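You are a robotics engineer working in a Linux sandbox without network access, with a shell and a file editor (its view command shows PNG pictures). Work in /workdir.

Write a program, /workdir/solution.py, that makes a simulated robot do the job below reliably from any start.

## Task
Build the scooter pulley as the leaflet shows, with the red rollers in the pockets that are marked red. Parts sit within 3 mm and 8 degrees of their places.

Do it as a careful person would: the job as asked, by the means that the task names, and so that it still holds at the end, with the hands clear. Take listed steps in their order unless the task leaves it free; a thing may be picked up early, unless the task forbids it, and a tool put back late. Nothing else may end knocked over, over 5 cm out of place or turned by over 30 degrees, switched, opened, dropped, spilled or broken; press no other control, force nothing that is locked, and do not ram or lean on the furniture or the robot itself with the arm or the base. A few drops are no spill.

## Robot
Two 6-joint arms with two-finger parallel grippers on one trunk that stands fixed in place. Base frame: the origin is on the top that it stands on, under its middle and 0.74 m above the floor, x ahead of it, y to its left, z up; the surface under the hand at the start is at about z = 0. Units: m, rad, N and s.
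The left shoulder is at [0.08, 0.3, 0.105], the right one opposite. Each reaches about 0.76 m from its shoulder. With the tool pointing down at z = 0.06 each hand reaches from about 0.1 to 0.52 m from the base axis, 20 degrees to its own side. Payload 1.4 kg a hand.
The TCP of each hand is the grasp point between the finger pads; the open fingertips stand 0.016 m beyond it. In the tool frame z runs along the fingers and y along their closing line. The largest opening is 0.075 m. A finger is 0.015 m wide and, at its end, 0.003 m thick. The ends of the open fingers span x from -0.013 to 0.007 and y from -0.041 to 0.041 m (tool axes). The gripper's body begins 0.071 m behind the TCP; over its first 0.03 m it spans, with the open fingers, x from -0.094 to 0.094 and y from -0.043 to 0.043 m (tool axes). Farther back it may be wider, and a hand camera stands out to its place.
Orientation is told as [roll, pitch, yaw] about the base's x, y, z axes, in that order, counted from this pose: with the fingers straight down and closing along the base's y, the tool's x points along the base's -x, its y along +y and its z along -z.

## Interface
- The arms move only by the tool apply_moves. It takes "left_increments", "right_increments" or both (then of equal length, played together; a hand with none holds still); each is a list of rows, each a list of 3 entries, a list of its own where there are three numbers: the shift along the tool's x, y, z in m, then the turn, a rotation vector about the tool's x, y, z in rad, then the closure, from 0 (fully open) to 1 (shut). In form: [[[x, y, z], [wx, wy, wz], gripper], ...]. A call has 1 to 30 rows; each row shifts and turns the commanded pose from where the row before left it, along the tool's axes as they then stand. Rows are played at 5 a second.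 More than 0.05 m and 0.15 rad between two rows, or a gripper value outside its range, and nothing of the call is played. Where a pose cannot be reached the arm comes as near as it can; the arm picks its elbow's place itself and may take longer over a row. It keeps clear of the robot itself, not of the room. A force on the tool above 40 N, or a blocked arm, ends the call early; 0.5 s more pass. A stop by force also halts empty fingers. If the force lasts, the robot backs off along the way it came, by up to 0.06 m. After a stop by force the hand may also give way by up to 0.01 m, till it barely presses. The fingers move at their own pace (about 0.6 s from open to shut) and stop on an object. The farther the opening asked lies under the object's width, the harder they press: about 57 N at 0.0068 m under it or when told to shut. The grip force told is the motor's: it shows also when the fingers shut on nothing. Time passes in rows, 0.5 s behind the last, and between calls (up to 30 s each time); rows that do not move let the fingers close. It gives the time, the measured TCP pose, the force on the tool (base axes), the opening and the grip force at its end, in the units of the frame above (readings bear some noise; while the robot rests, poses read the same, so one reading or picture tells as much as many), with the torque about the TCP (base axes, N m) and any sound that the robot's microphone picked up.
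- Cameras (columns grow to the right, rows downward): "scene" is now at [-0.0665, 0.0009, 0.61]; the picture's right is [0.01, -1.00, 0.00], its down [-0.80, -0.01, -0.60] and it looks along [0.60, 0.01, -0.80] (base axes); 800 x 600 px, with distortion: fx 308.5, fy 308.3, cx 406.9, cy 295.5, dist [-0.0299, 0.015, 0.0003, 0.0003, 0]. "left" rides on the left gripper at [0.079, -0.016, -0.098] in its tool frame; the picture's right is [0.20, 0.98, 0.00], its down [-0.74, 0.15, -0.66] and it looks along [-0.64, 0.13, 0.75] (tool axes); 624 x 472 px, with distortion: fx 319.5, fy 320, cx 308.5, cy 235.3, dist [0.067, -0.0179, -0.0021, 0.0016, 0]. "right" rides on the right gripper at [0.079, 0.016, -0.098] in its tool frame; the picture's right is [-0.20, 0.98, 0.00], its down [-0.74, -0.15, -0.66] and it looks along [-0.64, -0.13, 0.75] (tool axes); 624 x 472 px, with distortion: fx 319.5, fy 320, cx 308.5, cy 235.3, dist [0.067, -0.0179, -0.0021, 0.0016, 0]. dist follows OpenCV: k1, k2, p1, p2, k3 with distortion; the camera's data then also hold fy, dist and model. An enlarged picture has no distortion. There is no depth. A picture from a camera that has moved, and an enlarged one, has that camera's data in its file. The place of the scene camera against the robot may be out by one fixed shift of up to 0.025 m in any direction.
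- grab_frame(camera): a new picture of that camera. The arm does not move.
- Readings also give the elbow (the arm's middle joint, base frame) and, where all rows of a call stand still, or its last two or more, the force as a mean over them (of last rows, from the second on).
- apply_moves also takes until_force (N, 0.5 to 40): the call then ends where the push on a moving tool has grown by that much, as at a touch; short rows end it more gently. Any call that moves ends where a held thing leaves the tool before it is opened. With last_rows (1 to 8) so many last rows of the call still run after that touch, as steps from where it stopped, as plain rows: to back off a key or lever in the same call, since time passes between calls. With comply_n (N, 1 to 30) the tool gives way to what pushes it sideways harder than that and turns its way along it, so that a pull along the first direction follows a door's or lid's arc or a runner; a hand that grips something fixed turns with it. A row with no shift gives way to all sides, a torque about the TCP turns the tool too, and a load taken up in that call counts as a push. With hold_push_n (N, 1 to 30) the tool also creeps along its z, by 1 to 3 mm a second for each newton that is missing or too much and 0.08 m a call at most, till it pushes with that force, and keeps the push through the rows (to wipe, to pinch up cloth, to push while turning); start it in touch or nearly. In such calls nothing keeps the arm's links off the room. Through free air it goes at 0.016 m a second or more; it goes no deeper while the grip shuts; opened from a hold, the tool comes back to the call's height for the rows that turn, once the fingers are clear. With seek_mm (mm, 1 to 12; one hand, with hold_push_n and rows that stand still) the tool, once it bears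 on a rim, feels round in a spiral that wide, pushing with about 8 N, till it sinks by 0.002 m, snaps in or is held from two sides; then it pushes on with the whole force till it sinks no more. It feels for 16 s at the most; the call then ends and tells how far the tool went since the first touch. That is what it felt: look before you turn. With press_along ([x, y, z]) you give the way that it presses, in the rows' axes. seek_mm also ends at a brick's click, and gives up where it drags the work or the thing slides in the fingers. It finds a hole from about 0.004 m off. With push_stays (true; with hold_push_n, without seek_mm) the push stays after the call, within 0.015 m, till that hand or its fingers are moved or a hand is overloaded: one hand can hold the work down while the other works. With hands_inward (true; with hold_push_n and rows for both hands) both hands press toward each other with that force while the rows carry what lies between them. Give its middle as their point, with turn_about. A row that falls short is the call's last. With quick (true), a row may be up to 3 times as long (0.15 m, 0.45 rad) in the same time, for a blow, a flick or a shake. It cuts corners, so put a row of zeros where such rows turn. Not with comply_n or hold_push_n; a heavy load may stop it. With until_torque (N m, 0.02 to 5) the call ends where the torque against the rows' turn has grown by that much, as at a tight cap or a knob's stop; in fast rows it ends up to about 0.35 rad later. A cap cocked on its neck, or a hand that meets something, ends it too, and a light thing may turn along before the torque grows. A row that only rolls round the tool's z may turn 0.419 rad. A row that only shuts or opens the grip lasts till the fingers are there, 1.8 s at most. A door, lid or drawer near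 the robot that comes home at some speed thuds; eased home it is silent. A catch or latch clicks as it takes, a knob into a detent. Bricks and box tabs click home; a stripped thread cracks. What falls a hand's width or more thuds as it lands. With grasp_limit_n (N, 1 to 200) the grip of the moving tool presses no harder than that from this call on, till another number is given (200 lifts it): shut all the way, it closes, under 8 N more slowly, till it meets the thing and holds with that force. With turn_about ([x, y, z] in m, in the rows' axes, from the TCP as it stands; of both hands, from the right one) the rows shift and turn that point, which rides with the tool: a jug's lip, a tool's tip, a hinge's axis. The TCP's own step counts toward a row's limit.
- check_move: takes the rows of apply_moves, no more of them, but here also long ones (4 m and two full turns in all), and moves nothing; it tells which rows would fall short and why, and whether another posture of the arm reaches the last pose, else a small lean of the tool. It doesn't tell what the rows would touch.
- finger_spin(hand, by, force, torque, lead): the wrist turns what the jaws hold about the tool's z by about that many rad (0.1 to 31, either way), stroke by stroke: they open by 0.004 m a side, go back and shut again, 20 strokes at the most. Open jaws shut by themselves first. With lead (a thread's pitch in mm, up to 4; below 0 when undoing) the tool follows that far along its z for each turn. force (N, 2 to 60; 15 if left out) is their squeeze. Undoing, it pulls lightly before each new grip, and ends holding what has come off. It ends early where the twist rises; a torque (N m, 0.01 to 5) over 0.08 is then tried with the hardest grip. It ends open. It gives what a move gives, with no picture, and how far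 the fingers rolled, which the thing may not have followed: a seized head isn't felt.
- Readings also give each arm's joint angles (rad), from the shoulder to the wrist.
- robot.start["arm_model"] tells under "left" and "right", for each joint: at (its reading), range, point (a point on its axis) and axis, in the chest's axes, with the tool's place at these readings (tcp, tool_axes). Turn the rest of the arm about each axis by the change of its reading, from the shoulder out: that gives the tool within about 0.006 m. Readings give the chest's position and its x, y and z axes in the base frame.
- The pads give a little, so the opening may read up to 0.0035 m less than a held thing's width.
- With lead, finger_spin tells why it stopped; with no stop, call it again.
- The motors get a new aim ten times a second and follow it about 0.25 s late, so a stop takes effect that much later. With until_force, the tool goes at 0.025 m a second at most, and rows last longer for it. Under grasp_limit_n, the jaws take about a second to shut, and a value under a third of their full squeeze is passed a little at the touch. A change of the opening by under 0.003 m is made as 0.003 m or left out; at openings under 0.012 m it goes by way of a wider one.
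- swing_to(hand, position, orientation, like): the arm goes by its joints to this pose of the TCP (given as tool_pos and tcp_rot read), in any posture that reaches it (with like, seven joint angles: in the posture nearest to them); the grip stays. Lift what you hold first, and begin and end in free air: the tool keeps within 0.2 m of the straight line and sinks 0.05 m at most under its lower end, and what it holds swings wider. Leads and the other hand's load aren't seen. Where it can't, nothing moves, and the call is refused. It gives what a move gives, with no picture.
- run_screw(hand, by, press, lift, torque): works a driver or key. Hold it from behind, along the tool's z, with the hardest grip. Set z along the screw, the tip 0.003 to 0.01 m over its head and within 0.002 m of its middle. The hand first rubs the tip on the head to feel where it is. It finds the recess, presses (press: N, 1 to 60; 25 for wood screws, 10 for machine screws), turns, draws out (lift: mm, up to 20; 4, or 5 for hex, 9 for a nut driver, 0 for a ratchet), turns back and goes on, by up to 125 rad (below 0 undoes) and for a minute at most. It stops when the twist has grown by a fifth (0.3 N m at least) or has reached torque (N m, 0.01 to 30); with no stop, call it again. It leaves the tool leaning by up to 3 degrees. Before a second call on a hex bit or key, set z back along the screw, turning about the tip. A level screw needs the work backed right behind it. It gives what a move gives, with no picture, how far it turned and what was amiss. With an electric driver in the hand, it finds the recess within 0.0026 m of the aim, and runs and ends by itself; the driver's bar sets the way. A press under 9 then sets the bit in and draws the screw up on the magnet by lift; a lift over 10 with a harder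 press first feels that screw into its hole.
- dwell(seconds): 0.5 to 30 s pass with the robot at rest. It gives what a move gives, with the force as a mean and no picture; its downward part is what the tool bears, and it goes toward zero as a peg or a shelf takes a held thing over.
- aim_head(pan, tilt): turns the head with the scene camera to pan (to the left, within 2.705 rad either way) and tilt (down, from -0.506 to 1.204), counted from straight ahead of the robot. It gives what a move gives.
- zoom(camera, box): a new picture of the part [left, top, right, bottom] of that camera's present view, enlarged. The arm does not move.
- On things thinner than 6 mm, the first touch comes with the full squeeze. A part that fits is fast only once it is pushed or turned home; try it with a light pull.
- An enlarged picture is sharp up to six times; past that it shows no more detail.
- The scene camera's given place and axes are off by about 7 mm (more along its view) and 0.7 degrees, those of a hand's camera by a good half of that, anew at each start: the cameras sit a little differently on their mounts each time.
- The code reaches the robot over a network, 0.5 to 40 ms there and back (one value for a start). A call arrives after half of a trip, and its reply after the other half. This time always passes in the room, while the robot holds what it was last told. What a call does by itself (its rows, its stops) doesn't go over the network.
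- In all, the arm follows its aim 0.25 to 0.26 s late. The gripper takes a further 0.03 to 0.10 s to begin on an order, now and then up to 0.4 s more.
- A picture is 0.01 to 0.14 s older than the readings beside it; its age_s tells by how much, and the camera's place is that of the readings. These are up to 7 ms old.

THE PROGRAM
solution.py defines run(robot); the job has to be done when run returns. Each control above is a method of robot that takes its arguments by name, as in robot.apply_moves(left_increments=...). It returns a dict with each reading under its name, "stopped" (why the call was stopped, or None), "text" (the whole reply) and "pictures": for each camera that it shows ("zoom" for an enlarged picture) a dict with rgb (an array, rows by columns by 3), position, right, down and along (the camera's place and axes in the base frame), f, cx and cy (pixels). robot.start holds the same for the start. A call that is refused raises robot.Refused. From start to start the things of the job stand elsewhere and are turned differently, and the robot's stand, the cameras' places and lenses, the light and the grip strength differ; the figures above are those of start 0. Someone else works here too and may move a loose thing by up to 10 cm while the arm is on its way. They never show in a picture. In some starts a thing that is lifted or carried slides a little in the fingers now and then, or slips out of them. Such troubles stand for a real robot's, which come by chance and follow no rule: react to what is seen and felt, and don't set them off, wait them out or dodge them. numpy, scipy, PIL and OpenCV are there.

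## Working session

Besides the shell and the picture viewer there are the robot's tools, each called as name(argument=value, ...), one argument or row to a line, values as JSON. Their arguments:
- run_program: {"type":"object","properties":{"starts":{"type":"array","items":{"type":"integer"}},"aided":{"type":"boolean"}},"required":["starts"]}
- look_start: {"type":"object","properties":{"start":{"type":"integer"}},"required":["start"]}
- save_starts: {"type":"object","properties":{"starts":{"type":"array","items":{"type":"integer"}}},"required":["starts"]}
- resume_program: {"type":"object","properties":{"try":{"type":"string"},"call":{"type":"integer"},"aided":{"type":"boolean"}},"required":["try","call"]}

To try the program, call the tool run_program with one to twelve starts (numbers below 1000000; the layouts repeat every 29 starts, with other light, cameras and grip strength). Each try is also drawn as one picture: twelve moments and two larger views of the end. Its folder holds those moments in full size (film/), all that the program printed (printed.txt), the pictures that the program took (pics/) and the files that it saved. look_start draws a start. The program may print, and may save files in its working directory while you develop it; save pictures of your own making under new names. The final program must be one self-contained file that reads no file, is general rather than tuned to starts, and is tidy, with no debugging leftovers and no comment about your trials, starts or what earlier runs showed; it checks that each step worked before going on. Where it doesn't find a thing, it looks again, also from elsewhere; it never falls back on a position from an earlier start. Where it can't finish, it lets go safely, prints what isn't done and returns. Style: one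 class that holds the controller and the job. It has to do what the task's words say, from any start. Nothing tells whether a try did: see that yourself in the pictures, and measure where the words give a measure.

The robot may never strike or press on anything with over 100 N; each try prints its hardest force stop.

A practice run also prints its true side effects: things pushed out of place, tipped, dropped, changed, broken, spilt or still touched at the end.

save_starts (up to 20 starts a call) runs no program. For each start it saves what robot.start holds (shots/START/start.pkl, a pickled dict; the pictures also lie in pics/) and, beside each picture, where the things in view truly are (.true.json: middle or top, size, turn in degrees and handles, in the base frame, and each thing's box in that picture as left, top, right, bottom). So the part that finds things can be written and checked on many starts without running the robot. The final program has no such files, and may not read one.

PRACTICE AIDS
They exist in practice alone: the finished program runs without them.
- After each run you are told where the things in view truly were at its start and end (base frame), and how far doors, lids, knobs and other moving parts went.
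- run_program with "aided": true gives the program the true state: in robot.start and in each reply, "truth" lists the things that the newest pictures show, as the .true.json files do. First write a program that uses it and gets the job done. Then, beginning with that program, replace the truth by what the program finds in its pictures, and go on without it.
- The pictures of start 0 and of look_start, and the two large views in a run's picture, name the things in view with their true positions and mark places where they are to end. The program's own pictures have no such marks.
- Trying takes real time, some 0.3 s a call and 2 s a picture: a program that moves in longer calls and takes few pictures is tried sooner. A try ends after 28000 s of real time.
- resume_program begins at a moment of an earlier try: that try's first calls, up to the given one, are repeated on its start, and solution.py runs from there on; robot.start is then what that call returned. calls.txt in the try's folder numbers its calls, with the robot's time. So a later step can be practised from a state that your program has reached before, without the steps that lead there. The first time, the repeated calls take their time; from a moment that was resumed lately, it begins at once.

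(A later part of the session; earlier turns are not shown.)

```bash
cd /workdir && cat src/60_class.py
```

```text
# ---------------------------------------------------------------- the controller and the job

class PulleyBuilder:
    def __init__(self, robot):
        self.robot = robot
        self.state = robot.start
        self.scene = view_of(robot.start["pictures"]["scene"])
        self.arms = [self.new_arm(name) for name in SIDE]
        self.random = np.random.default_rng(0)
        self.sheave = self.board = self.leaflet = self.working = None
        self.sheave_shape = sheave_shape()
        self.open_seats = []
        self.built = []
        self.lying = []

    def new_arm(self, name):
        view, tool = view_of(self.state["pictures"][name]), told_pose(self.state, name)
        return Record(name=name, view=view, eye=inv(tool) @ view.told, command=tool, closure=0.0, held=None,
                      errors=np.zeros(len(ERROR_SPREADS)), calibrated=False, adrift=False,
                      bias=np.zeros(6), lag=np.array([0.0045, 0.013, 0.007, 0.0055, 0.007, 0.005]))

    # ------------------------------------------------------------ moving

    def angles(self, arm):
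        return told_angles(self.state, arm.name)

    def tool(self, arm):
        return tool_at(arm, self.angles(arm))

    def gap(self, arm):
        return self.state[arm.name + "_finger_gap"]

    def other(self, arm):
        return self.arms[arm is self.arms[0]]

    def play(self, arm, aims):
        """Commands rows of joint angles."""
        aims = np.clip(aims, LOWEST + 0.006, HIGHEST - 0.006)
        for first in range(0, len(aims), 30):
            rows = []
            for T in forward(arm.name, aims[first:first + 30]):
                step, arm.command = between(arm.command, T), T
                rows.append([step[:3].tolist(), step[3:].tolist(), arm.closure])
            self.state = self.robot.apply_moves(**{arm.name + "_increments": rows})
            if self.state["stopped"] or "out of reach" in self.state["text"]:
                arm.command, arm.bias, arm.adrift = forward(arm.name, self.angles(arm)), np.zeros(6), True
                raise RuntimeError(f"a move ended early: {self.state['stopped'] or 'out of reach'}")

    def settle(self, arm):
        """Rows add up small errors; a swing on the spot ties the robot's command to the one kept here."""
        angles = np.clip(self.angles(arm), LOWEST + 0.01, HIGHEST - 0.01)
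        T = forward(arm.name, angles)
        turn = Rotation.from_matrix(T[:3, :3] @ TOOL[:3, :3].T).as_euler("xyz")
        try:
            self.state = self.robot.swing_to(hand=arm.name, position=T[:3, 3].tolist(), orientation=turn.tolist(),
                                             like=as_told(angles, arm.name))
        except self.robot.Refused:
            if not arm.adrift:
                return
        arm.command, arm.bias, arm.adrift = T, np.zeros(6), False

    def aim(self, arm):
        return inverse(arm.name, arm.command)[0]

    def move(self, arm, legs, learn=0.0):
        """Moves through legs of (angles, stride, via). Each joint is aimed past its goal by what friction holds back.

        learn is the share of the miss at the end that is made up for in the moves to come.
        """
        at, aims = self.angles(arm), []
        for goal, stride, via in legs:
            way = goal - (at if via is None else curve(at, via, goal, np.array([[0.8]]))[0])
            heading = np.sign(way) * (np.abs(way) > arm.lag / 3)
            aims += aims[-1:]
            aims += list(paced(arm.name, aims[-1] if aims else self.aim(arm), goal + arm.bias + arm.lag * heading, stride, via))
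            at = goal
        self.play(arm, aims)
        arm.bias += learn * np.clip(at - self.angles(arm), -0.03, 0.03)

    def set_gap(self, arm, gap):
        arm.closure = float(np.clip(1 - gap / 0.075, 0, 1))

    def grip(self, arm, gap):
        self.set_gap(arm, gap)
        self.play(arm, [self.aim(arm)] * 2)

    def pillars(self, without):
        things = [part_pillars(part.kind, part.T) for part in self.lying if part is not without]
        things += [part_pillars(part.kind, self.sheave @ part.T) for part in self.built
                   if part.kind is PLATE or part.kind is SHOE]
        return np.concatenate(things + [carried(self.sheave, SHEAVE_PILLARS), carried(self.board, BOARD_PILLARS)])

    def clearance(self, arm, angles, gap, without=None, load=None):
        """How far the arm stays from everything but the part named; load: balls that the hand carries.

        The other arm doesn't count while it is the one at work: it is parked before this one moves.
        """
        links, hand = arm_balls(arm, angles, gap)
        if load is not None:
            hand = np.concatenate([hand, carried(tool_at(arm, angles), load)], -2)
        whole, other = np.concatenate([links, hand], -2), self.other(arm)
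        foot = pose(None, arm.errors[18:])
        stands = carried(foot, [[0, 0, 0.05, 0.055], [0.06, 0.3, 0.13, 0.055], [0.06, -0.3, 0.13, 0.055]])
        apart = [(hand[..., 2] - hand[..., 3]).min(-1) - BOARD_TOP,
                 off_pillars(hand, stands),
                 off_pillars(whole, carried(foot, [[-0.01, 0, 0.7, 0.05]])),
                 off_balls(hand, links[..., :8, :])]
        if other is not self.working:
            apart += [off_balls(whole, np.concatenate(arm_balls(other, self.angles(other), self.gap(other)))) - 0.02]
        if self.leaflet is not None:
            apart += [off_pillars(hand, self.pillars(without)), off_leaflet(whole, self.leaflet)]
        return np.min(apart, 0)

    def at_cruise(self, arm, angles):
        """The angles as far up toward the cruising height as the arm goes freely."""
        climb = CRUISE - tool_at(arm, angles)[2, 3]
        options = np.array([lifted(arm.name, angles, share * max(climb, 0), tilt)
                            for share in (1, 0.6, 0.3, 0) for tilt in (2, 0, 4)])
        free = np.minimum(self.clearance(arm, options, self.gap(arm)), 0.01)
        return options[np.argmax(free - (inverse(arm.name, forward(arm.name, options))[1] < 0.015))]

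    def way_between(self, arm, start, end):
        """Angles to pass through, so that the arm keeps clear and the hand stays near the straight line."""
        gap = max(self.gap(arm), 0.075 * (1 - arm.closure))
        load = arm.held and load_balls(arm.held.kind, arm.held.T)
        shares = np.linspace(0, 1, 21)[:, None]
        ends = forward(arm.name, np.array([start, end]))[:, :3, 3]
        straight = ends[0] + shares * (ends[1] - ends[0])
        via, spread = (start + end) / 2, 0.05 + 0.2 * min(np.abs(end - start).max(), 1.5)
        for attempt in range(12):
            vias = via + spread * 0.8 ** attempt * np.r_[np.zeros((1, 6)), self.random.normal(size=(30, 6))]
            angles = curve(start, vias, end, shares)
            T = forward(arm.name, angles)
            free = self.clearance(arm, angles, gap, load=load)
            outside = np.maximum(LOWEST + 0.02 - angles, angles - HIGHEST + 0.02).max(-1)
            outside = np.maximum(outside, 0.02 - inverse(arm.name, T)[1]).clip(0)
            stray = np.linalg.norm(T[..., :3, 3] - straight, axis=-1).max(-1)
            cost = (3000 * (0.025 - free).clip(0) ** 2 + 30 * outside).sum(-1) + 4 * stray
            cost += 0.3 * np.linalg.norm(vias - (start + end) / 2, axis=-1)
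            best = np.argmin(cost)
            via = vias[best]
            clear = free[best].min() > min(0.012, free[best, [0, -1]].min() - 0.002) and not outside[best, 1:-1].any()
            if clear and (attempt > 2 or stray[best] < 0.02):
                return via
        if free[best].min() < min(0.002, free[best, 0] - 0.001):
            raise RuntimeError("there is no clear way for the arm")
        return via

    def rise(self, arm):
        self.move(arm, [(self.at_cruise(arm, self.angles(arm)), 0.02, None)])
        self.settle(arm)

    def travel(self, arm, goal):
        """Up, across and down to the goal's angles."""
        if arm.adrift:
            self.rise(arm)
        start, end = self.at_cruise(arm, self.angles(arm)), self.at_cruise(arm, goal)
        via = self.way_between(arm, start, end)
        self.move(arm, [(start, 0.02, None), (end, 0.03 if arm.held else 0.045, via)])
        self.settle(arm)
        if np.abs(goal - end).max() > 1e-4:
            self.move(arm, [(goal, 0.012, None)])

    def land(self, arm, goal, near=0.0012, hop=0.013):
        """Comes down on the goal's angles from a little above, till the readings agree."""
        for _ in range(4):
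            self.move(arm, [(run_up(arm.name, goal, hop), 0.01, None), (goal, 0.006, None)], learn=0.4)
            miss = (self.tool(arm) - tool_at(arm, goal))[:3, 3]
            if np.linalg.norm(miss * [1, 1, 0.4]) < near:
                break

    def park(self, arm):
        """Folds the arm where it neither hides the board from the scene camera nor is near it."""
        now = self.angles(arm)
        options = np.array([[turn, shoulder, elbow, -shoulder - elbow - 0.35, 0, 0] for turn in np.arange(-2, 2.1, 0.2)
                            for shoulder, elbow in ((-0.6, 0.6), (-0.3, 0.5), (-0.05, 0.45))])
        cost = 0.02 * np.abs(options - now).sum(1) + 100 * (0.04 - self.clearance(arm, options, self.gap(arm))).clip(0)
        if self.board is not None:
            balls = np.concatenate(arm_balls(arm, options, self.gap(arm)), -2)
            spots = board_spots(self.board, 0.03)
            eye = self.scene.camera[:3, 3]
            aside = np.linalg.norm(np.cross(balls[..., None, :3] - eye, unit(spots - eye)), axis=-1)
            cost += 10 * (aside < balls[..., 3:] + 0.01).any(1).mean(1)
            cost -= 2 * np.linalg.norm(balls[..., None, :2] - spots[:, :2], axis=-1).min(-1).mean(-1) - options[:, 1]
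        goal = options[np.argmin(cost)]
        if np.abs(goal - now).max() > 0.1:
            self.travel(arm, goal)
        if arm is self.working:
            self.working = None

    def park_both(self):
        for arm in sorted(self.arms, key=lambda arm: arm is not self.working):
            self.park(arm)

    # ------------------------------------------------------------ looking

    def zoom(self, camera, wide, points):
        """An enlarged picture that holds the points (camera's axes)."""
        pixels = np.clip(project(wide, points), 0, wide.size)
        low, high = pixels.min(0), pixels.max(0)
        half = wide.size / 2 * np.clip(((high - low) / wide.size).max(), 1 / 6, 0.9)
        middle = np.clip((low + high) / 2, half, wide.size - half)
        box = [int(edge) for edge in np.r_[middle - half, middle + half]]
        return view_of(self.robot.zoom(camera=camera, box=box)["pictures"]["zoom"])

    def scene_look(self, points):
        view = self.zoom("scene", self.scene, apply(inv(self.scene.camera), points))
        view.camera = self.scene.camera
        return view

    def hand_look(self, arm, points):
        camera = self.tool(arm) @ arm.eye
        view = self.zoom(arm.name, arm.view, apply(inv(camera), points))
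        view.camera, view.screens = camera, apply(inv(arm.eye), fingers_shape(self.gap(arm)).faces)
        return view

    def find_sheave(self):
        """Finds the sheave, its marks, the board and the leaflet with the scene camera."""
        for place in grey_discs(self.scene, BOARD_TOP + 0.02, 5):
            view = self.scene_look(ball_round(place, 0.07))
            guesses = [pose(rz(yaw), place - 0.02 * UP) for yaw in np.radians(range(0, 120, 5))]
            fits = best_fit(view, self.sheave_shape, guesses, 0.02, keep=4, height=0.03, shift=0.03, tilt=0.02)
            fit = max(fits, key=lambda f: f.share)
            marked = marked_pockets(view, fit.seen)
            if fit.share < 0.45 or len(marked) != RED.count:
                continue
            drop = (BOARD_TOP - fit.T[2, 3]) * UP
            self.scene.camera = shifted(self.scene.camera, drop)
            self.sheave = pose(rz(yaw_of(fit.T)), fit.T[:3, 3] + drop)
            self.sheave_shape, self.open_seats = sheave_shape(marked), seats_of(marked)
            self.board = levelled(find_board(self.scene, self.sheave).T, BOARD_TOP)
            self.leaflet = levelled(find_leaflet(self.scene, self.board).T, 0)
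            return True
        return False

    def missing(self, kind):
        return sum(s.kind is kind for s in self.open_seats) - sum(part.kind is kind for part in self.lying)

    def known(self, view, kind, pixel):
        """Whether a line of sight leads to something that is on the map already."""
        things = [(self.sheave @ part.T, part.kind) for part in self.built if part.kind is kind]
        things += [(part.T, part.kind) for part in self.lying]
        balls = [np.r_[T[:3, 3], 0.7 * max(other.size, kind.size)] for T, other in things]
        if kind is RED:
            balls += [np.r_[mark, 0.006] for mark in apply(self.sheave, arc(0.05, 0.023, count=6))]
        if kind.colour is None:
            balls.append(np.r_[apply(self.sheave, 0.02 * UP), 0.052])
        balls = carried(inv(view.camera), np.reshape(balls, (-1, 4)))
        return (np.linalg.norm(np.cross(balls[:, :3], unit(rays(view, pixel))), axis=1) < balls[:, 3]).any()

    def level_under(self, view, pixel):
        """The height of what bears a part that is seen at this pixel: the pulley, the board or the table."""
        top = BOARD_TOP + (0.031 if self.plate() else 0.0225)
        if np.linalg.norm(onto_level(view, view.camera, pixel, top + 0.008)[0, :2] - self.sheave[:2, 3]) < 0.048:
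            return top
        return BOARD_TOP * on_board(self.board, onto_level(view, view.camera, pixel, BOARD_TOP + 0.008)[0])

    def plate(self):
        return next((part for part in self.built if part.kind is PLATE), None)

    def gather(self, views, kind, rests):
        """Adds the parts of a kind that pictures show lying about to the map."""
        found = []
        for view in views:
            pixels = []
            for pixel in candidates(view, kind, self.board, rests):
                place = onto_level(view, view.camera, pixel, BOARD_TOP + 0.012)[0]
                whole = inside(view, project(view, apply(inv(view.camera), ball_round(place, kind.size)))).all()
                if whole and not self.known(view, kind, pixel):
                    pixels.append(pixel)
            found += [(spot(view, kind, pixel, rests, self.level_under(view, pixel)), view) for pixel in pixels[:kind.count + 4]]
        for fit, view in sorted(found, key=lambda pair: -pair[0].quality):
            new = not self.known(view, kind, project(view, fit.seen[:3, 3]))
            if new and fit.quality > kind.enough and self.missing(kind) > 0:
                self.lying.append(Record(kind=kind, T=fit.T, quality=fit.quality))

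    def survey(self):
        """Maps the parts on the board with the scene camera."""
        self.park_both()
        self.lying = []
        views = [self.scene_look(apply(self.board, [[x + dx, y, 0.01] for dx in (-0.13, 0.13) for y in (-0.15, 0.15)]))
                 for x in (-0.24, 0, 0.24)]
        for kind in (PLATE, RED, YELLOW, SHOE):
            if self.missing(kind):
                self.gather(views, kind, kind.rests)
        for way in BOSS.rests:
            if self.missing(BOSS):
                self.gather(views, BOSS, [way])

    def calibrate(self, arm):
        """Learns where the camera sits by the fingers and how the joints are off, from sights of the sheave."""
        self.set_gap(arm, 0.075)
        if self.other(arm).calibrated:
            arm.errors[18:] = self.other(arm).errors[18:]
        middle, sights = apply(self.sheave, 0.02 * UP), []
        bearing = np.arctan2(middle[1] - LINKS[0, 1] * SIDE[arm.name], middle[0] - LINKS[0, 0])
        for roll, tilt, lean, back in ((0, 0.1, 0, 0.22), (1.1, 0, 0.2, 0.19), (1.7, 0.35, -0.1, 0.19),
                                       (-0.3, 0.4, 0, 0.19), (-1.1, 0, -0.2, 0.19), (-1.7, 0.35, 0.1, 0.19)):
            options = []
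            for more in np.arange(0, 0.8, 0.1):
                R = rz(bearing) @ ry(-tilt - more) @ rx(lean) @ upright(roll)
                T = pose(R, middle - R @ (arm.eye[:3, 3] + back * unit(np.array([-0.42, 0.1 * SIDE[arm.name], 0.9]))))
                options.append(shifted(T, max(0, 0.12 - 0.02 * bool(sights) - T[2, 3]) * UP))
            angles, room = angles_for(arm, np.array(options))
            fine = (room > 0.05) & (self.clearance(arm, angles, 0.075) > 0.015)
            if not fine.any():
                continue
            self.travel(arm, angles[np.argmax(fine)])
            view = self.hand_look(arm, np.r_[ball_round(middle, 0.065 if sights else 0.09), self.fingertips(arm)])
            if not sights:
                self.find_fingers(arm, view)
            fit = best_slide(view, self.sheave_shape, self.sheave, 0.02 if sights else 0.06)
            if fit.share > 0.45:
                sights.append((self.angles(arm), fit.seen))
                arm.errors = calibrated(arm, sights, self.sheave)
        if len(sights) < 3:
            raise RuntimeError("the hand's camera does not find the sheave")
        arm.calibrated = True

    def fingertips(self, arm):
        half = self.gap(arm) / 2 + 0.012
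        return apply(self.tool(arm), [[-0.01, y, z] for y in (-half, half) for z in (-0.015, 0.02)])

    def find_fingers(self, arm, view):
        fingers = fingers_shape(self.gap(arm))
        seen, _ = slide_search(view, fingers, inv(arm.eye), 0.012)
        fit = fit_pose(view, fingers, seen, loose(0.005, 0.005), spreads=(0.002, 0.0012, 0.0007, 0.0004, 0.00025))
        if fit.share > 0.4:
            arm.eye = inv(fit.T)
            view.camera, view.screens = self.tool(arm) @ arm.eye, apply(fit.T, fingers.faces)

    # ------------------------------------------------------------ planning

    def pose_costs(self, arm, T, gap, heights, without=None):
        """How awkward tool poses are, together with the way up from them; infinite where they can't be used."""
        flat = T.reshape(-1, 4, 4)
        cost = np.full(len(flat), np.inf)
        angles, room = angles_for(arm, flat)
        open_to = np.nonzero((room > 0.025) & (flat[:, 2, 2] < -0.33))[0]
        if len(open_to):
            above = np.array([lifted(arm.name, angles[open_to], height, tilt) for height, tilt in heights])
            room = np.minimum(room[open_to], inverse(arm.name, forward(arm.name, above))[1].min(0))
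            free = self.clearance(arm, above, gap, without).min(0)
            slant = np.arccos(flat[open_to, 2, :3] @ unit(arm.eye[:3, 3] - FINGERTIP))
            cost[open_to] = np.where((room > 0.025) & (free > -0.001), 1.5 * (slant - 0.45) ** 2
                                     + 2 * (1 - room / 0.12).clip(0) + 3 * (1 - free / 0.004).clip(0), np.inf)
        return cost.reshape(T.shape[:-2])

    def pick_costs(self, arm, part, T, width):
        return self.pose_costs(arm, T, width + 0.012, ((0, 0), (0.012, 2), (HOVER, 2)), part) + self.detour(arm, T)

    def place_poses(self, kind, seats, grasps, height):
        """Tool poses by grasp, seat and turn of the part."""
        targets = np.array([shifted(self.sheave @ s.T, height(s) * UP) for s in seats])
        return targets[:, None] @ kind.alike @ grasps[:, None, None]

    def place_costs(self, arm, kind, seats, grasps, width):
        T = self.place_poses(kind, seats, grasps, lambda s: s.release + 0.002)
        rise = max(seats[0].entry - seats[0].release, 0.015 * (kind is PLATE))
        return self.pose_costs(arm, T, width + 0.005, ((0, 0), (rise + 0.004, 0), (rise + 0.02, 2)))

    def detour(self, arm, T):
        """A cost for how far tool poses are turned from the present one."""
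        return turn_between(T, self.tool(arm)) * 0.1 + turn_between(T, self.tool(arm)).clip(0, 0.4)

    def direct_plans(self, arm, parts):
        """For each part, the least awkward way to take it straight to a seat."""
        kind = parts[0].kind
        grasps, width = grasps_of(kind)
        placing = self.place_costs(arm, kind, self.seats_for(kind), grasps, width).min((1, 2))
        for part in parts:
            T = part.T @ kind.alike @ grasps[:, None]
            yield cheapest(arm, part, T, self.pick_costs(arm, part, T, width) + placing[:, None], width, True)

    def relay_plans(self, arm, parts):
        """Ways to pick a part up, so as to set it down where and how it can be taken to a seat."""
        for part in parts:
            for T, width in carrying_grasps(part):
                cost = self.pick_costs(arm, part, T, width) + righting_costs(part.kind, inv(part.T) @ T)
                yield cheapest(arm, part, T, cost + RELAY_COST, width, False)

    def plan(self, arms, parts):
        """The best way to pick up one of these parts."""
        plans = []
        for ways in (self.direct_plans, self.relay_plans):
            plans += [plan for arm in arms for plan in ways(arm, parts)]
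            best = min(plans, key=lambda plan: plan.cost)
            if best.cost < RELAY_COST:
                break
        if best.cost == np.inf:
            raise RuntimeError(f"the {parts[0].kind.name} is out of reach")
        return best

    def resting_pose(self, arm):
        """Where and how to set the held part down on the board, so that it is best picked up again."""
        held, kind, count = arm.held, arm.held.kind, 3000
        spots = board_spots(self.board, 0.015)
        pillars = np.r_[self.pillars(None), carried(self.board, HOLDERS)]
        free = (np.linalg.norm(spots[:, None, :2] - pillars[:, :2], axis=-1) - pillars[:, 3]).min(1)
        spots = spots[(free > kind.size + 0.02) & on_board(self.board, spots, -kind.size - 0.015)]
        ways = self.random.choice(kind.rests, count)
        poses = axis_turns(2, self.random.uniform(0, 2 * np.pi, count)) @ np.array([pose(way.R) for way in ways])
        poses = poses @ self.random.choice(kind.alike, count)
        heights = np.array([way.height * (kind is not PLATE) for way in ways])
        poses[:, :3, 3] = self.random.choice(spots, count) + heights[:, None] * UP
        T = poses @ inv(held.T)
        usable = np.nonzero((np.abs(T[:, 2, 1]) < 0.25) & (T[:, 2, 2] < -0.33) & (angles_for(arm, T)[1] > 0.05))[0][:400]
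        cost = self.pose_costs(arm, T[usable], held.width + 0.006, ((0.001, 0), (HOVER, 2)))
        cost += [6 * quarter_turns(kind, ways[k]) + 3 * np.linalg.norm((poses[k] - self.sheave)[:2, 3]) for k in usable]
        order = np.argsort(cost)[:min(np.isfinite(cost).sum(), 30)]
        if not len(order):
            return held.source
        parts = [Record(kind=kind, T=poses[usable[k]]) for k in order]
        onward = np.min([[plan.cost for plan in self.direct_plans(either, parts)] for either in self.arms], 0)
        return parts[np.argmin(0.5 * cost[order] + np.minimum(onward, 20))].T

    def seats_for(self, kind):
        return [place for place in self.open_seats if place.kind is kind]
```

```bash
cd /workdir && cat src/70_job.py; cat dev/sim.py dev/tap.py dev/mk.sh dev/ed.py
```

```text
    # ------------------------------------------------------------ picking

    def sight(self, arm, part):
        """Looks at a lying part with the hand's camera and corrects its pose."""
        view = self.hand_look(arm, ball_round(part.T[:3, 3], part.kind.size + 0.016))
        guesses = [pose(rz(yaw) @ part.T[:3, :3], part.T[:3, 3]) for yaw in (-0.15, 0, 0.15)]
        fits = [rate(view, part.kind, fit) for fit in best_fit(view, part.kind.shape, guesses, 0.014, keep=2, height=0.003)]
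        fit = max(fits, key=lambda f: f.quality)
        if fit.quality < part.kind.enough:
            raise RuntimeError(f"the {part.kind.name} is no longer where it was seen")
        part.T = fit.T

    def pick(self, plan):
        arm, part = plan.arm, plan.part
        for _ in range(3):
            self.set_gap(arm, plan.width + 0.012)
            expected = part.T @ plan.grasp
            self.travel(arm, lifted(arm.name, angles_for(arm, expected)[0], HOVER))
            self.sight(arm, part)
            plan = self.plan([arm], [part])
            if (np.abs(between(expected, part.T @ plan.grasp)) < np.repeat([0.012, 0.3], 3)).all():
                break
        else:
            raise RuntimeError(f"the pose of the {part.kind.name} is unclear")
        self.land(arm, angles_for(arm, part.T @ plan.grasp)[0])
        self.grip(arm, 0)
        taken = pose(plan.grasp[:3, :3].T, (inv(self.tool(arm)) @ part.T)[:3, 3] * [1, 0, 1])
        self.lying = [other for other in self.lying if other is not part]
        arm.held = Record(kind=part.kind, T=taken, taken=taken, width=plan.width, source=part.T, direct=plan.direct)
        self.check_grip(arm)

    def holds(self, arm):
        return arm.held is not None and -0.004 < self.gap(arm) - arm.held.width < 0.002

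    def check_grip(self, arm):
        if not self.holds(arm):
            raise RuntimeError(f"the fingers do not hold the {arm.held.kind.name}")

    def fetch(self, kind):
        """Picks up a part of this kind; gives the arm that holds it."""
        if not self.at_hand(kind):
            self.survey()
        if not self.at_hand(kind):
            self.sweep(kind)
        arm = self.plan(self.arms, self.at_hand(kind)).arm
        self.engage(arm)
        self.pick(self.plan([arm], self.at_hand(kind)))
        return arm

    def at_hand(self, kind):
        return [part for part in self.lying if part.kind is kind]

    def engage(self, arm):
        if self.working is self.other(arm):
            self.park(self.working)
        self.working = arm
        if not arm.calibrated:
            self.calibrate(arm)

    def sweep(self, kind):
        raise RuntimeError(f"no {kind.name} is to be seen")

    # ------------------------------------------------------------ measuring at the sheave

    def see_load(self, arm, view):
        """Measures the held part, which may have slid or turned in the plane between the fingers."""
        held, flat = arm.held, pose(rx(np.pi / 2))
        view = Record(**{**vars(view), "camera": flat @ arm.eye})
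        T, spreads = flat @ held.taken, dict(shift=0.0015, height=0.0004, tilt=0.012, yaw=0.04)
        guesses = [pose(rz(turn) @ T[:3, :3], T[:3, 3]) for turn in np.arange(-0.45, 0.46, 0.075)]
        fits = [fit_in_room(view, held.kind.shape, T, level_prior(T, **spreads))]
        fits += best_fit(view, held.kind.shape, [T] if held.kind.shape is RED.shape else guesses, 0.009, **spreads)
        kept, *others = [rate(view, held.kind, fit) for fit in fits]
        slid = max(others, key=lambda fit: fit.quality)
        if slid.quality > max(1.1 * kept.quality, held.kind.enough):
            held.taken, kept = inv(flat) @ slid.T, slid
        held.T = inv(flat) @ kept.T
        return kept

    def see_sheave(self, view, covers=()):
        """Corrects the poses of the sheave and of the plate on it; the parts built in and the covers hide some of them."""
        def solids(parts):
            return [shape(apply(part.T, part.kind.shape.faces)) for part in parts]

        whole = joined(self.sheave_shape, *solids([*self.built, *covers]))
        level = levelled(self.sheave, BOARD_TOP)
        fit, = best_fit(view, whole, [level], 0.007, tilt=0.01, yaw=0.05)
        if fit.share < 0.55:
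            fit = max(fit, best_slide(view, whole, level, 0.02), key=lambda f: f.share)
        if fit.share < 0.4:
            raise RuntimeError("the sheave is no longer where it was seen")
        self.sheave, plate = fit.T, self.plate()
        others = [part for part in self.built if part is not plate]
        view.screens = np.r_[view.screens, apply(fit.seen, joined(self.sheave_shape, *solids(others)).faces)]
        if plate:
            covered = joined(PLATE.shape, *[moved(inv(plate.T), solid) for solid in solids(covers)])
            guesses = [self.sheave @ levelled(plate.T, PLATE_HEIGHT) @ pose(rz(yaw)) for yaw in (0, -0.035, 0.035)]
            fits = [fit_in_room(view, covered, T, level_prior(T, 0.002, 0.0003, 0.01, 0.03), 0.0008) for T in guesses]
            best = max(fits, key=lambda f: f.share)
            plate.T = inv(self.sheave) @ best.T
            view.screens = np.r_[view.screens, apply(best.seen, PLATE.shape.faces)]
        return fit

    def look_in_hand(self, arm):
        """Measures the held part and the sheave in one picture."""
        self.check_grip(arm)
        held = arm.held
        load = ball_round(apply(self.tool(arm), held.T[:3, 3]), held.kind.size + 0.005)
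        view = self.hand_look(arm, np.r_[apply(self.sheave, arc(0.054, 0.024, count=12)), load])
        seen = self.see_load(arm, view).seen
        view.screens = np.r_[view.screens, apply(seen, held.kind.shape.faces)]
        self.see_sheave(view)

    def inspect(self, arm, place):
        """The pose, in the sheave's frame, of the part that was let go at this seat."""
        kind = place.kind
        view = self.hand_look(arm, apply(self.sheave, np.r_[arc(0.056, 0.02, count=12), arc(0.053, 0.048, count=12)]))
        self.see_sheave(view, [Record(kind=kind, T=place.home)])
        home = self.sheave @ place.home
        spreads = dict(shift=place.play[0], height=place.play[1], tilt=0.003 if kind is BOSS else 0.03, yaw=0.05)
        guesses = [shifted(home, height * UP) for height in np.arange(0, place.entry - place.home[2, 3] + 0.002, 0.002)]
        fits = [fit_in_room(view, kind.shape, home, level_prior(home, **spreads))]
        seated, *others = [rate(view, kind, fit) for fit in fits + best_fit(view, kind.shape, guesses, 0.005, **spreads)]
        stray = max(others, key=lambda fit: fit.quality)
        fit = stray if stray.quality > 1.1 * seated.quality else seated
        if fit.quality < 0.8 * kind.enough:
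            raise RuntimeError(f"the {kind.name} is not at its seat")
        return inv(self.sheave) @ fit.T

    # ------------------------------------------------------------ placing

    def choose_seat(self, arm):
        """The seat for the held part, and the part's pose over it in the sheave's frame."""
        kind = arm.held.kind
        seats = self.seats_for(kind)
        cost = self.place_costs(arm, kind, seats, inv(arm.held.T)[None], arm.held.width)[0]
        cost += self.detour(arm, self.place_poses(kind, seats, inv(arm.held.T)[None], lambda s: s.entry))[0] * (100 if self.on_posts(arm) else 0.3)
        j, k = np.unravel_index(np.argmin(cost), cost.shape)
        return (seats[j], seats[j].T @ kind.alike[k]) if arm.held.direct and cost[j, k] < np.inf else (None, None)

    def on_posts(self, arm):
        """Whether the hand holds the plate down between the posts."""
        x, y, z = self.carried_pose(arm)[:3, 3]
        return arm.held.kind is PLATE and np.hypot(x, y) < 0.008 and z < 0.04

    def over(self, arm, place, target, at):
        """The angles that hold the part at a point given in the seat's axes."""
        T = self.sheave @ shifted(target, place.axes[:3, :3] @ at)
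        angles, room = angles_for(arm, T @ inv(arm.held.T))
        if room < 0:
            raise RuntimeError(f"the {arm.held.kind.name} can't be brought to its seat as it is held")
        return angles

    def carried_pose(self, arm):
        """The held part's pose in the sheave's frame."""
        return inv(self.sheave) @ self.tool(arm) @ arm.held.T

    def lower(self, arm, place, target):
        """Sinks the part into its seat, with a few newtons at most; whether it went in."""
        if place.kind is SHOE:
            return self.slide_down(arm, place, target)
        for beyond in (0, 0.003, 0.006):
            self.move(arm, [(self.over(arm, place, target, (place.release - beyond) * UP), 0.005, None)])
            if self.carried_pose(arm)[2, 3] < place.caught:
                return True
        return False

    def slide_down(self, arm, place, target):
        """Sinks a shoe with its back leaning on the post, and toward the side where the plate's notch is."""
        self.move(arm, [(self.over(arm, place, target, 0.047 * UP), 0.004, None)])
        side = 0.0
        for _ in range(4):
            notch = notch_offset(self.plate().T, place)[1]
            lean = [0.0042, np.clip(side + 1.5 * notch, -0.003, 0.003)]
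            self.move(arm, [(self.over(arm, place, target, [*lean, height]), 0.004, None)
                            for height in (0.0425, place.release)])
            self.look_in_hand(arm)
            _, aside, height = off_seat(place, target, self.carried_pose(arm))[:3]
            if height < place.caught or height > 0.046:
                return height < place.caught
            side += 1.5 * (notch_offset(self.plate().T, place)[1] - aside)
        return False

    def insert(self, arm, place, target):
        """Lines the held part up just over its seat till the picture agrees, and sinks it in."""
        plate, entry = place.kind is PLATE, place.entry * UP
        if not self.on_posts(arm):
            self.travel(arm, raised(arm.name, self.over(arm, place, target, entry), 0.027 if plate else 0.014))
        self.look_in_hand(arm)
        if plate and not self.on_posts(arm):
            self.land(arm, raised(arm.name, self.over(arm, place, target, entry), 0.019), hop=0.008)
        for attempt in range(12):
            self.land(arm, self.over(arm, place, target, entry), 0.0004 + 0.7 * place.slack[1], 0.007 if plate else 0.013)
            self.look_in_hand(arm)
            miss = off_seat(place, target, shifted(self.carried_pose(arm), -entry))
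            if (np.abs(miss) < place.slack * (1 + attempt / 12)).all() and (plate or self.lower(arm, place, target)):
                return
        raise RuntimeError(f"the {place.kind.name} does not go into its seat")

    def let_go(self, arm):
        """Takes the strain off the arm, so that the hand stays put, opens a little and draws back."""
        self.move(arm, [(self.angles(arm), 0.01, None)])
        self.grip(arm, self.gap(arm) + 0.006)
        arm.held = None
        self.move(arm, [(raised(arm.name, self.angles(arm), HOVER), 0.012, None)])

    def confirm(self, arm, place):
        """Counts the part as built in where it sits in its seat; else it is to be picked up again."""
        self.grip(arm, 0.07)
        part = Record(kind=place.kind, T=self.inspect(arm, place), seat=place)
        self.open_seats = [s for s in self.open_seats if s is not place]
        self.built.append(part)
        if not seated(place, part.T):
            self.reopen(part)
        plate = self.plate()
        if plate and not all(notch_fits(plate.T, s) for s in self.open_seats if s.kind is SHOE):
            self.reopen(plate)

    def reopen(self, part):
        self.built = [other for other in self.built if other is not part]
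        self.open_seats.append(part.seat)
        self.lying.append(Record(kind=part.kind, T=self.sheave @ part.T))

    def set_down(self, arm):
        """Puts the held part on the board."""
        kind, T = arm.held.kind, self.resting_pose(arm)
        self.travel(arm, lifted(arm.name, angles_for(arm, T @ inv(arm.held.T))[0], HOVER))
        self.check_grip(arm)
        self.see_load(arm, self.hand_look(arm, ball_round(apply(self.tool(arm), arm.held.T[:3, 3]), kind.size + 0.015)))
        self.move(arm, [(angles_for(arm, shifted(T, -0.001 * UP) @ inv(arm.held.T))[0], 0.006, None)])
        self.lying.append(Record(kind=kind, T=pose(T[:3, :3], np.r_[apply(self.tool(arm), arm.held.T[:3, 3])[:2], T[2, 3]])))
        self.let_go(arm)

    # ------------------------------------------------------------ the job

    def advance(self):
        """Fits the next part."""
        kind = next(kind for kind in KINDS if self.seats_for(kind))
        arm = next((arm for arm in self.arms if arm.held), None) or self.fetch(kind)
        place, target = self.choose_seat(arm)
        if place is None:
            self.set_down(arm)
            return
        self.insert(arm, place, target)
        self.let_go(arm)
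        self.confirm(arm, place)

    def recover(self):
        for arm in self.arms:
            if arm.held and not self.holds(arm):
                self.let_go(arm)
        if not any(arm.held for arm in self.arms):
            self.survey()

    def assemble(self):
        """Fits part after part; gives up after some tries in a row that bring no headway."""
        trouble, most, tries = None, 0, 0
        while self.open_seats:
            if tries == 7:
                raise RuntimeError(trouble or "a part does not stay in its seat")
            try:
                if trouble:
                    self.recover()
                trouble = None
                self.advance()
            except (RuntimeError, self.robot.Refused) as setback:
                trouble = setback
                print("Setback:", setback)
            most, tries = (len(self.built), 0) if len(self.built) > most else (most, tries + 1)

    def build(self):
        try:
            self.find_sheave()
            self.survey()
            self.assemble()
            print("The pulley is built.")
        except (RuntimeError, self.robot.Refused) as trouble:
            print("Stopped:", trouble)
            print("Not done:", ", ".join(s.kind.name for s in self.open_seats))
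        for arm in self.arms:
            if arm.held:
                self.set_down(arm)
        self.park_both()


def run(robot):
    PulleyBuilder(robot).build()
# kinematic stand-in: tests planning only.  sim.py <mode> <repeats> [starts]
exec(open('/workdir/dev/lib.py').read())
import time
class Fake:
    class Refused(Exception): pass
    def __init__(s,st): s.start=st;s.s=dict(st);s.C={h:told_pose(st,h) for h in SIDE};s.s['text']='';s.s['stopped']=None;s.b=None;s.worst=1
    def put(s,h,T):
        q,room=inverse(h,T)
        if room<-.02 or (q<LOWEST).any() or (q>HIGHEST).any(): s.s['text']='out of reach';s.C[h]=forward(h,told_angles(s.s,h));return False
        s.C[h]=T;s.s[h+'_joint angles']=as_told(q,h);return True
    def apply_moves(s,**kw):
        (k,rows),=kw.items();h=k.split('_')[0];s.s=dict(s.s,text='');arm=s.b.arms[h=='right'];Q=[]
        for a,w,c in rows:
            assert np.linalg.norm(a)<.05 and np.linalg.norm(w)<.15,(a,w)
            if not s.put(h,nudge(s.C[h],np.r_[a,w])): break
            Q.append(told_angles(s.s,h))
        s.s[h+'_finger_gap']=s.b.w-.001 if c==1 else .075*(1-c)
        if Q: s.worst=min(s.worst,s.b.clearance(arm,np.array(Q),s.s[h+'_finger_gap'],s.b.part).min())
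        return s.s
    def swing_to(s,hand,position,orientation,like): s.put(hand,pose(Rotation.from_euler('xyz',orientation).as_matrix()@TOOL[:3,:3],position));return s.s
class Sim(PulleyBuilder):
    part=None;w=0
    def setup(b,things,rng,mode):
        g=lambda n:[pose(rz(np.radians(t['yaw'])),t['centre']) for t in things if n in t['name']]
        b.board=levelled(g('board')[0],BOARD_TOP)@pose(rz(0));b.sheave=b.board@pose(None,[0,-.02,0]);b.leaflet=levelled(g('leaflet')[0],0)
        b.sheave=b.sheave@pose(rz(np.radians(SY)))
        b.open_seats=seats_of((0,2,4));B=b.board
        b.lying=[Record(kind=k,T=B@pose(ry(np.pi/2),[s*x,-.085,.009])) for k,s in((RED,1),(YELLOW,-1)) for x in(.125,.18,.235)]
        b.lying+=[Record(kind=PLATE,T=B@pose(rz(np.radians(SY+30)),[-.235,.035,.007]))]+[Record(kind=BOSS,T=levelled(T,.029)) for T in g('boss')]+[Record(kind=SHOE,T=levelled(T,.0225)) for T in g('shoe')]
        for k in KINDS:
            while b.missing(k)>0: b.lying.append(Record(kind=k,T=B@pose(None,[rng.uniform(0,.3),.08,k.rests[0].height])))
        for p in b.lying:
            if mode and (p.kind is not PLATE or mode==1):
                for _ in range(100):
                    way=p.kind.rests[0] if mode==1 else rng.choice(p.kind.rests);a=rng.uniform(0,7)
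                    T=pose(rz(rng.uniform(0,7))@way.R,np.r_[p.T[:2,3]+rng.uniform(.03,.1)*np.array([np.cos(a),np.sin(a)]),BOARD_TOP+way.height*(p.kind is not PLATE)]);P=b.pillars(p)
                    if on_board(B,T[:3,3],-p.kind.size) and (np.linalg.norm(P[:,:2]-T[:2,3],axis=1)-P[:,3]).min()>p.kind.size+.01: p.T=T;break
        for a in b.arms: a.lag=np.full(6,1e-4)
        b.log=[]
    def find_sheave(b): pass
    def survey(b): b.park_both()
    def sight(b,*a): pass
    def look_in_hand(b,*a): pass
    def see_load(b,*a): pass
    def hand_look(b,*a): pass
    def final_check(b,*a): pass
    def inspect(b,arm,place): return place.home
    def calibrate(b,arm):
        b.set_gap(arm,.075);n=0
        if hasattr(b,'stations'):
            for q in b.stations(arm): b.travel(arm,q);n+=1
        arm.calibrated=True;b.log.append(f'cal{n}')
    def pick(b,plan):
        b.part=plan.part;b.w=plan.width;b.log.append(f"{plan.part.kind.name[:2]}{'R' if plan.arm.name=='right' else ''}{'' if plan.direct else '*'}{plan.cost:.1f}");super().pick(plan)
SY=float(os.environ.get('SY',0))
if __name__=='__main__':
  mode=int(sys.argv[1]);_p=print
  for s in map(int,sys.argv[3:] or range(20)):
    for rep in range(int(sys.argv[2])):
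        st,things=shot(s);r=Fake(st);b=Sim(r);r.b=b;b.setup(things,np.random.default_rng(rep+100*s),mode);t=time.time()
        def print(*a):
            m=' '.join(map(str,a))[:60]
            if m not in b.log and 'built' not in m and 'Not done' not in m: b.log.append(m)
        b.build();_p(s,f'{time.time()-t:.0f}s clr{r.worst*1e3:.0f}',*b.log,flush=True)
# ---- development tap
import pickle, time, traceback
np.set_printoptions(precision=2,suppress=True,linewidth=200)
LOG=[];FITS=[]
class Tap:
    def __init__(s,robot):
        s._r=robot;s.start=robot.start;s.Refused=robot.Refused;s.n=0;s._keep('start',{},robot.start)
    def _keep(s,name,kw,r):
        rr={k:v for k,v in r.items() if k!='pictures'};rr['pictures']={}
        for k,p in r['pictures'].items():
            p['call']=s.n
            rr['pictures'][k]={**p,'rgb':cv2.imencode('.jpg',p['rgb'][...,::-1],[cv2.IMWRITE_JPEG_QUALITY,95,cv2.IMWRITE_JPEG_SAMPLING_FACTOR,cv2.IMWRITE_JPEG_SAMPLING_FACTOR_444])[1]}
        LOG.append(dict(name=name,kw=kw,r=rr))
    def __getattr__(s,name):
        def f(**kw):
            s.n+=1
            try: r=getattr(s._r,name)(**kw)
            except s.Refused as e: print(f'[{s.n}] REFUSED',name,str(e)[:200]);LOG.append(dict(name=name,kw=kw,r=None));raise
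            s._keep(name,kw,r)
            odd=[l for l in r['text'].split('\n') if not l.startswith(('clock','left_','right_','chest','head pan','left joints allow','right joints allow'))]
            if name not in('zoom','grab_frame') and (odd or r['stopped']): say('ROBOT',name,odd)
            return r
        return f
_view_of=view_of
def view_of(p):
    v=_view_of(p);v.call=p.get('call');return v
TRACE=[];_print=print
def say(*a): TRACE.append(f'[{len(LOG)-1}] '+' '.join(str(round(float(x),2) if isinstance(x,(float,np.floating)) else x) for x in a))
def print(*a): say(*a);_print(TRACE[-1][-900:] if 'Traceback' in TRACE[-1] else TRACE[-1][:110])
def note(tag,view,name,seen,**more): FITS.append(dict(tag=tag,call=view.call,name=name,seen=seen,camera=view.camera,screens=view.screens.astype(np.float32)[:40 if tag=='rate' else None],**more))
def tapped(robot,job):
    try: job(Tap(robot))
    except Exception: print(traceback.format_exc())
    finally: open('trace.txt','w').write('\n'.join(TRACE)+'\n');pickle.dump((LOG,FITS),open('log2.pkl','wb'))
_rate=rate
def rate(view,kind,fit):
    f=_rate(view,kind,fit)
    if view.size[0]<700 and f.count: note('rate',view,kind.name,f.seen,q=f.quality,share=f.share)
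    return f
MM=np.array([1e3]*3+[57.3]*3)

def after(name):
    def deco(g):
        f=getattr(PulleyBuilder,name)
        def w(self,*a,**k):
            r=f(self,*a,**k);g(self,r,*a,**k);return r
        setattr(PulleyBuilder,name,w)
    return deco
D=Record(place=None,target=None,q=0,sq=0)
def r1(x): return str((np.asarray(x)).round(1).tolist()).replace(' ','')
def pl(b):
    p=b.plate();return '' if not p else 'plate '+r1(off_seat(p.seat,p.seat.home,p.T)*MM)+' notch '+r1(notch_offset(p.T,D.place)*1e3)
@after('see_sheave')
def _(b,f,view,*a): note('see',view,'sheave',f.seen,q=f.share,share=f.share);D.sq=f.share;D.view=view
@after('see_load')
def _(b,f,arm,view): note('load',view,arm.held.kind.name,f.seen,q=f.quality);D.q=f.quality
@after('pick')
def _(b,r,plan): D.t0=plan.arm.held.T;say('== picked',plan.part.kind.name,plan.arm.name,'' if plan.direct else 'RELAY','cost',plan.cost,'gap',b.gap(plan.arm)*1e3,'at',r1(D.t0[:3,3]*1e3),'t',b.state['clock'])
@after('choose_seat')
def _(b,r,arm): D.place,D.target=r
@after('look_in_hand')
def _(b,r,arm):
    T=arm.held.T;say('  miss',r1(off_seat(D.place,D.target,b.carried_pose(arm))*MM),'q',D.sq,D.q,'held',r1(np.r_[(T-D.t0)[:3,3],rotvec(T[:3,:3]@D.t0[:3,:3].T)]*MM),'SLID'*(arm.held.taken is not D.t0),pl(b))
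@after('lower')
def _(b,r,arm,place,target): say('  lower',r,r1(off_seat(place,target,b.carried_pose(arm))*MM),b.state[arm.name+'_contact_force'])
@after('inspect')
def _(b,T,arm,place):
    qs=[f['q'] for f in FITS if f['tag']=='rate' and f['call']==D.view.call]
    note('seat',D.view,place.kind.name,inv(D.view.camera)@b.sheave@T,q=max(qs));say('  seat',seated(place,T),r1(off_seat(place,place.home,T)*MM),D.sq,np.round(qs,2),pl(b))
@after('survey')
def _(b,r): say('survey',' '.join(f'{p.kind.name[:3]}{getattr(p,"quality",0):.2f}' for p in b.lying))
def run(robot): tapped(robot,lambda r:PulleyBuilder(r).build())
#!/bin/sh
cd /workdir; cat src/*.py dev/tap.py "$@" > solution.py; python -m py_compile solution.py
python dev/lint.py
import glob
def F(n): return glob.glob(f'/workdir/src/{n}_*.py')[0] if isinstance(n,int) else n
def sub(n,a,b):
    f=F(n);s=open(f).read();assert s.count(a)==1,(f,s.count(a),a);open(f,'w').write(s.replace(a,b))
def span(s,name):
    import re
    m=re.search(r'^( *)def '+name+r'\(',s,re.M);ind=len(m.group(1));a=m.start()
    e=re.search(r'\n\n+(?= {0,%d}\S)'%ind,s[a:]);return a,(a+e.start()+1 if e else len(s))
def put(n,name,text):
    """replace function name by text (may hold several functions); empty text deletes"""
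    f=F(n);s=open(f).read();a,b=span(s,name)
    open(f,'w').write(s[:a]+text.lstrip('\n')+s[b:] if text else s[:a]+s[b:].lstrip('\n'))
def show(*names):
    s=''.join(open(f).read() for f in sorted(glob.glob('/workdir/src/*.py')))
    for name in names: a,b=span(s,name);print(s[a:b])
if __name__=='__main__':
    import sys;show(*sys.argv[1:])
```

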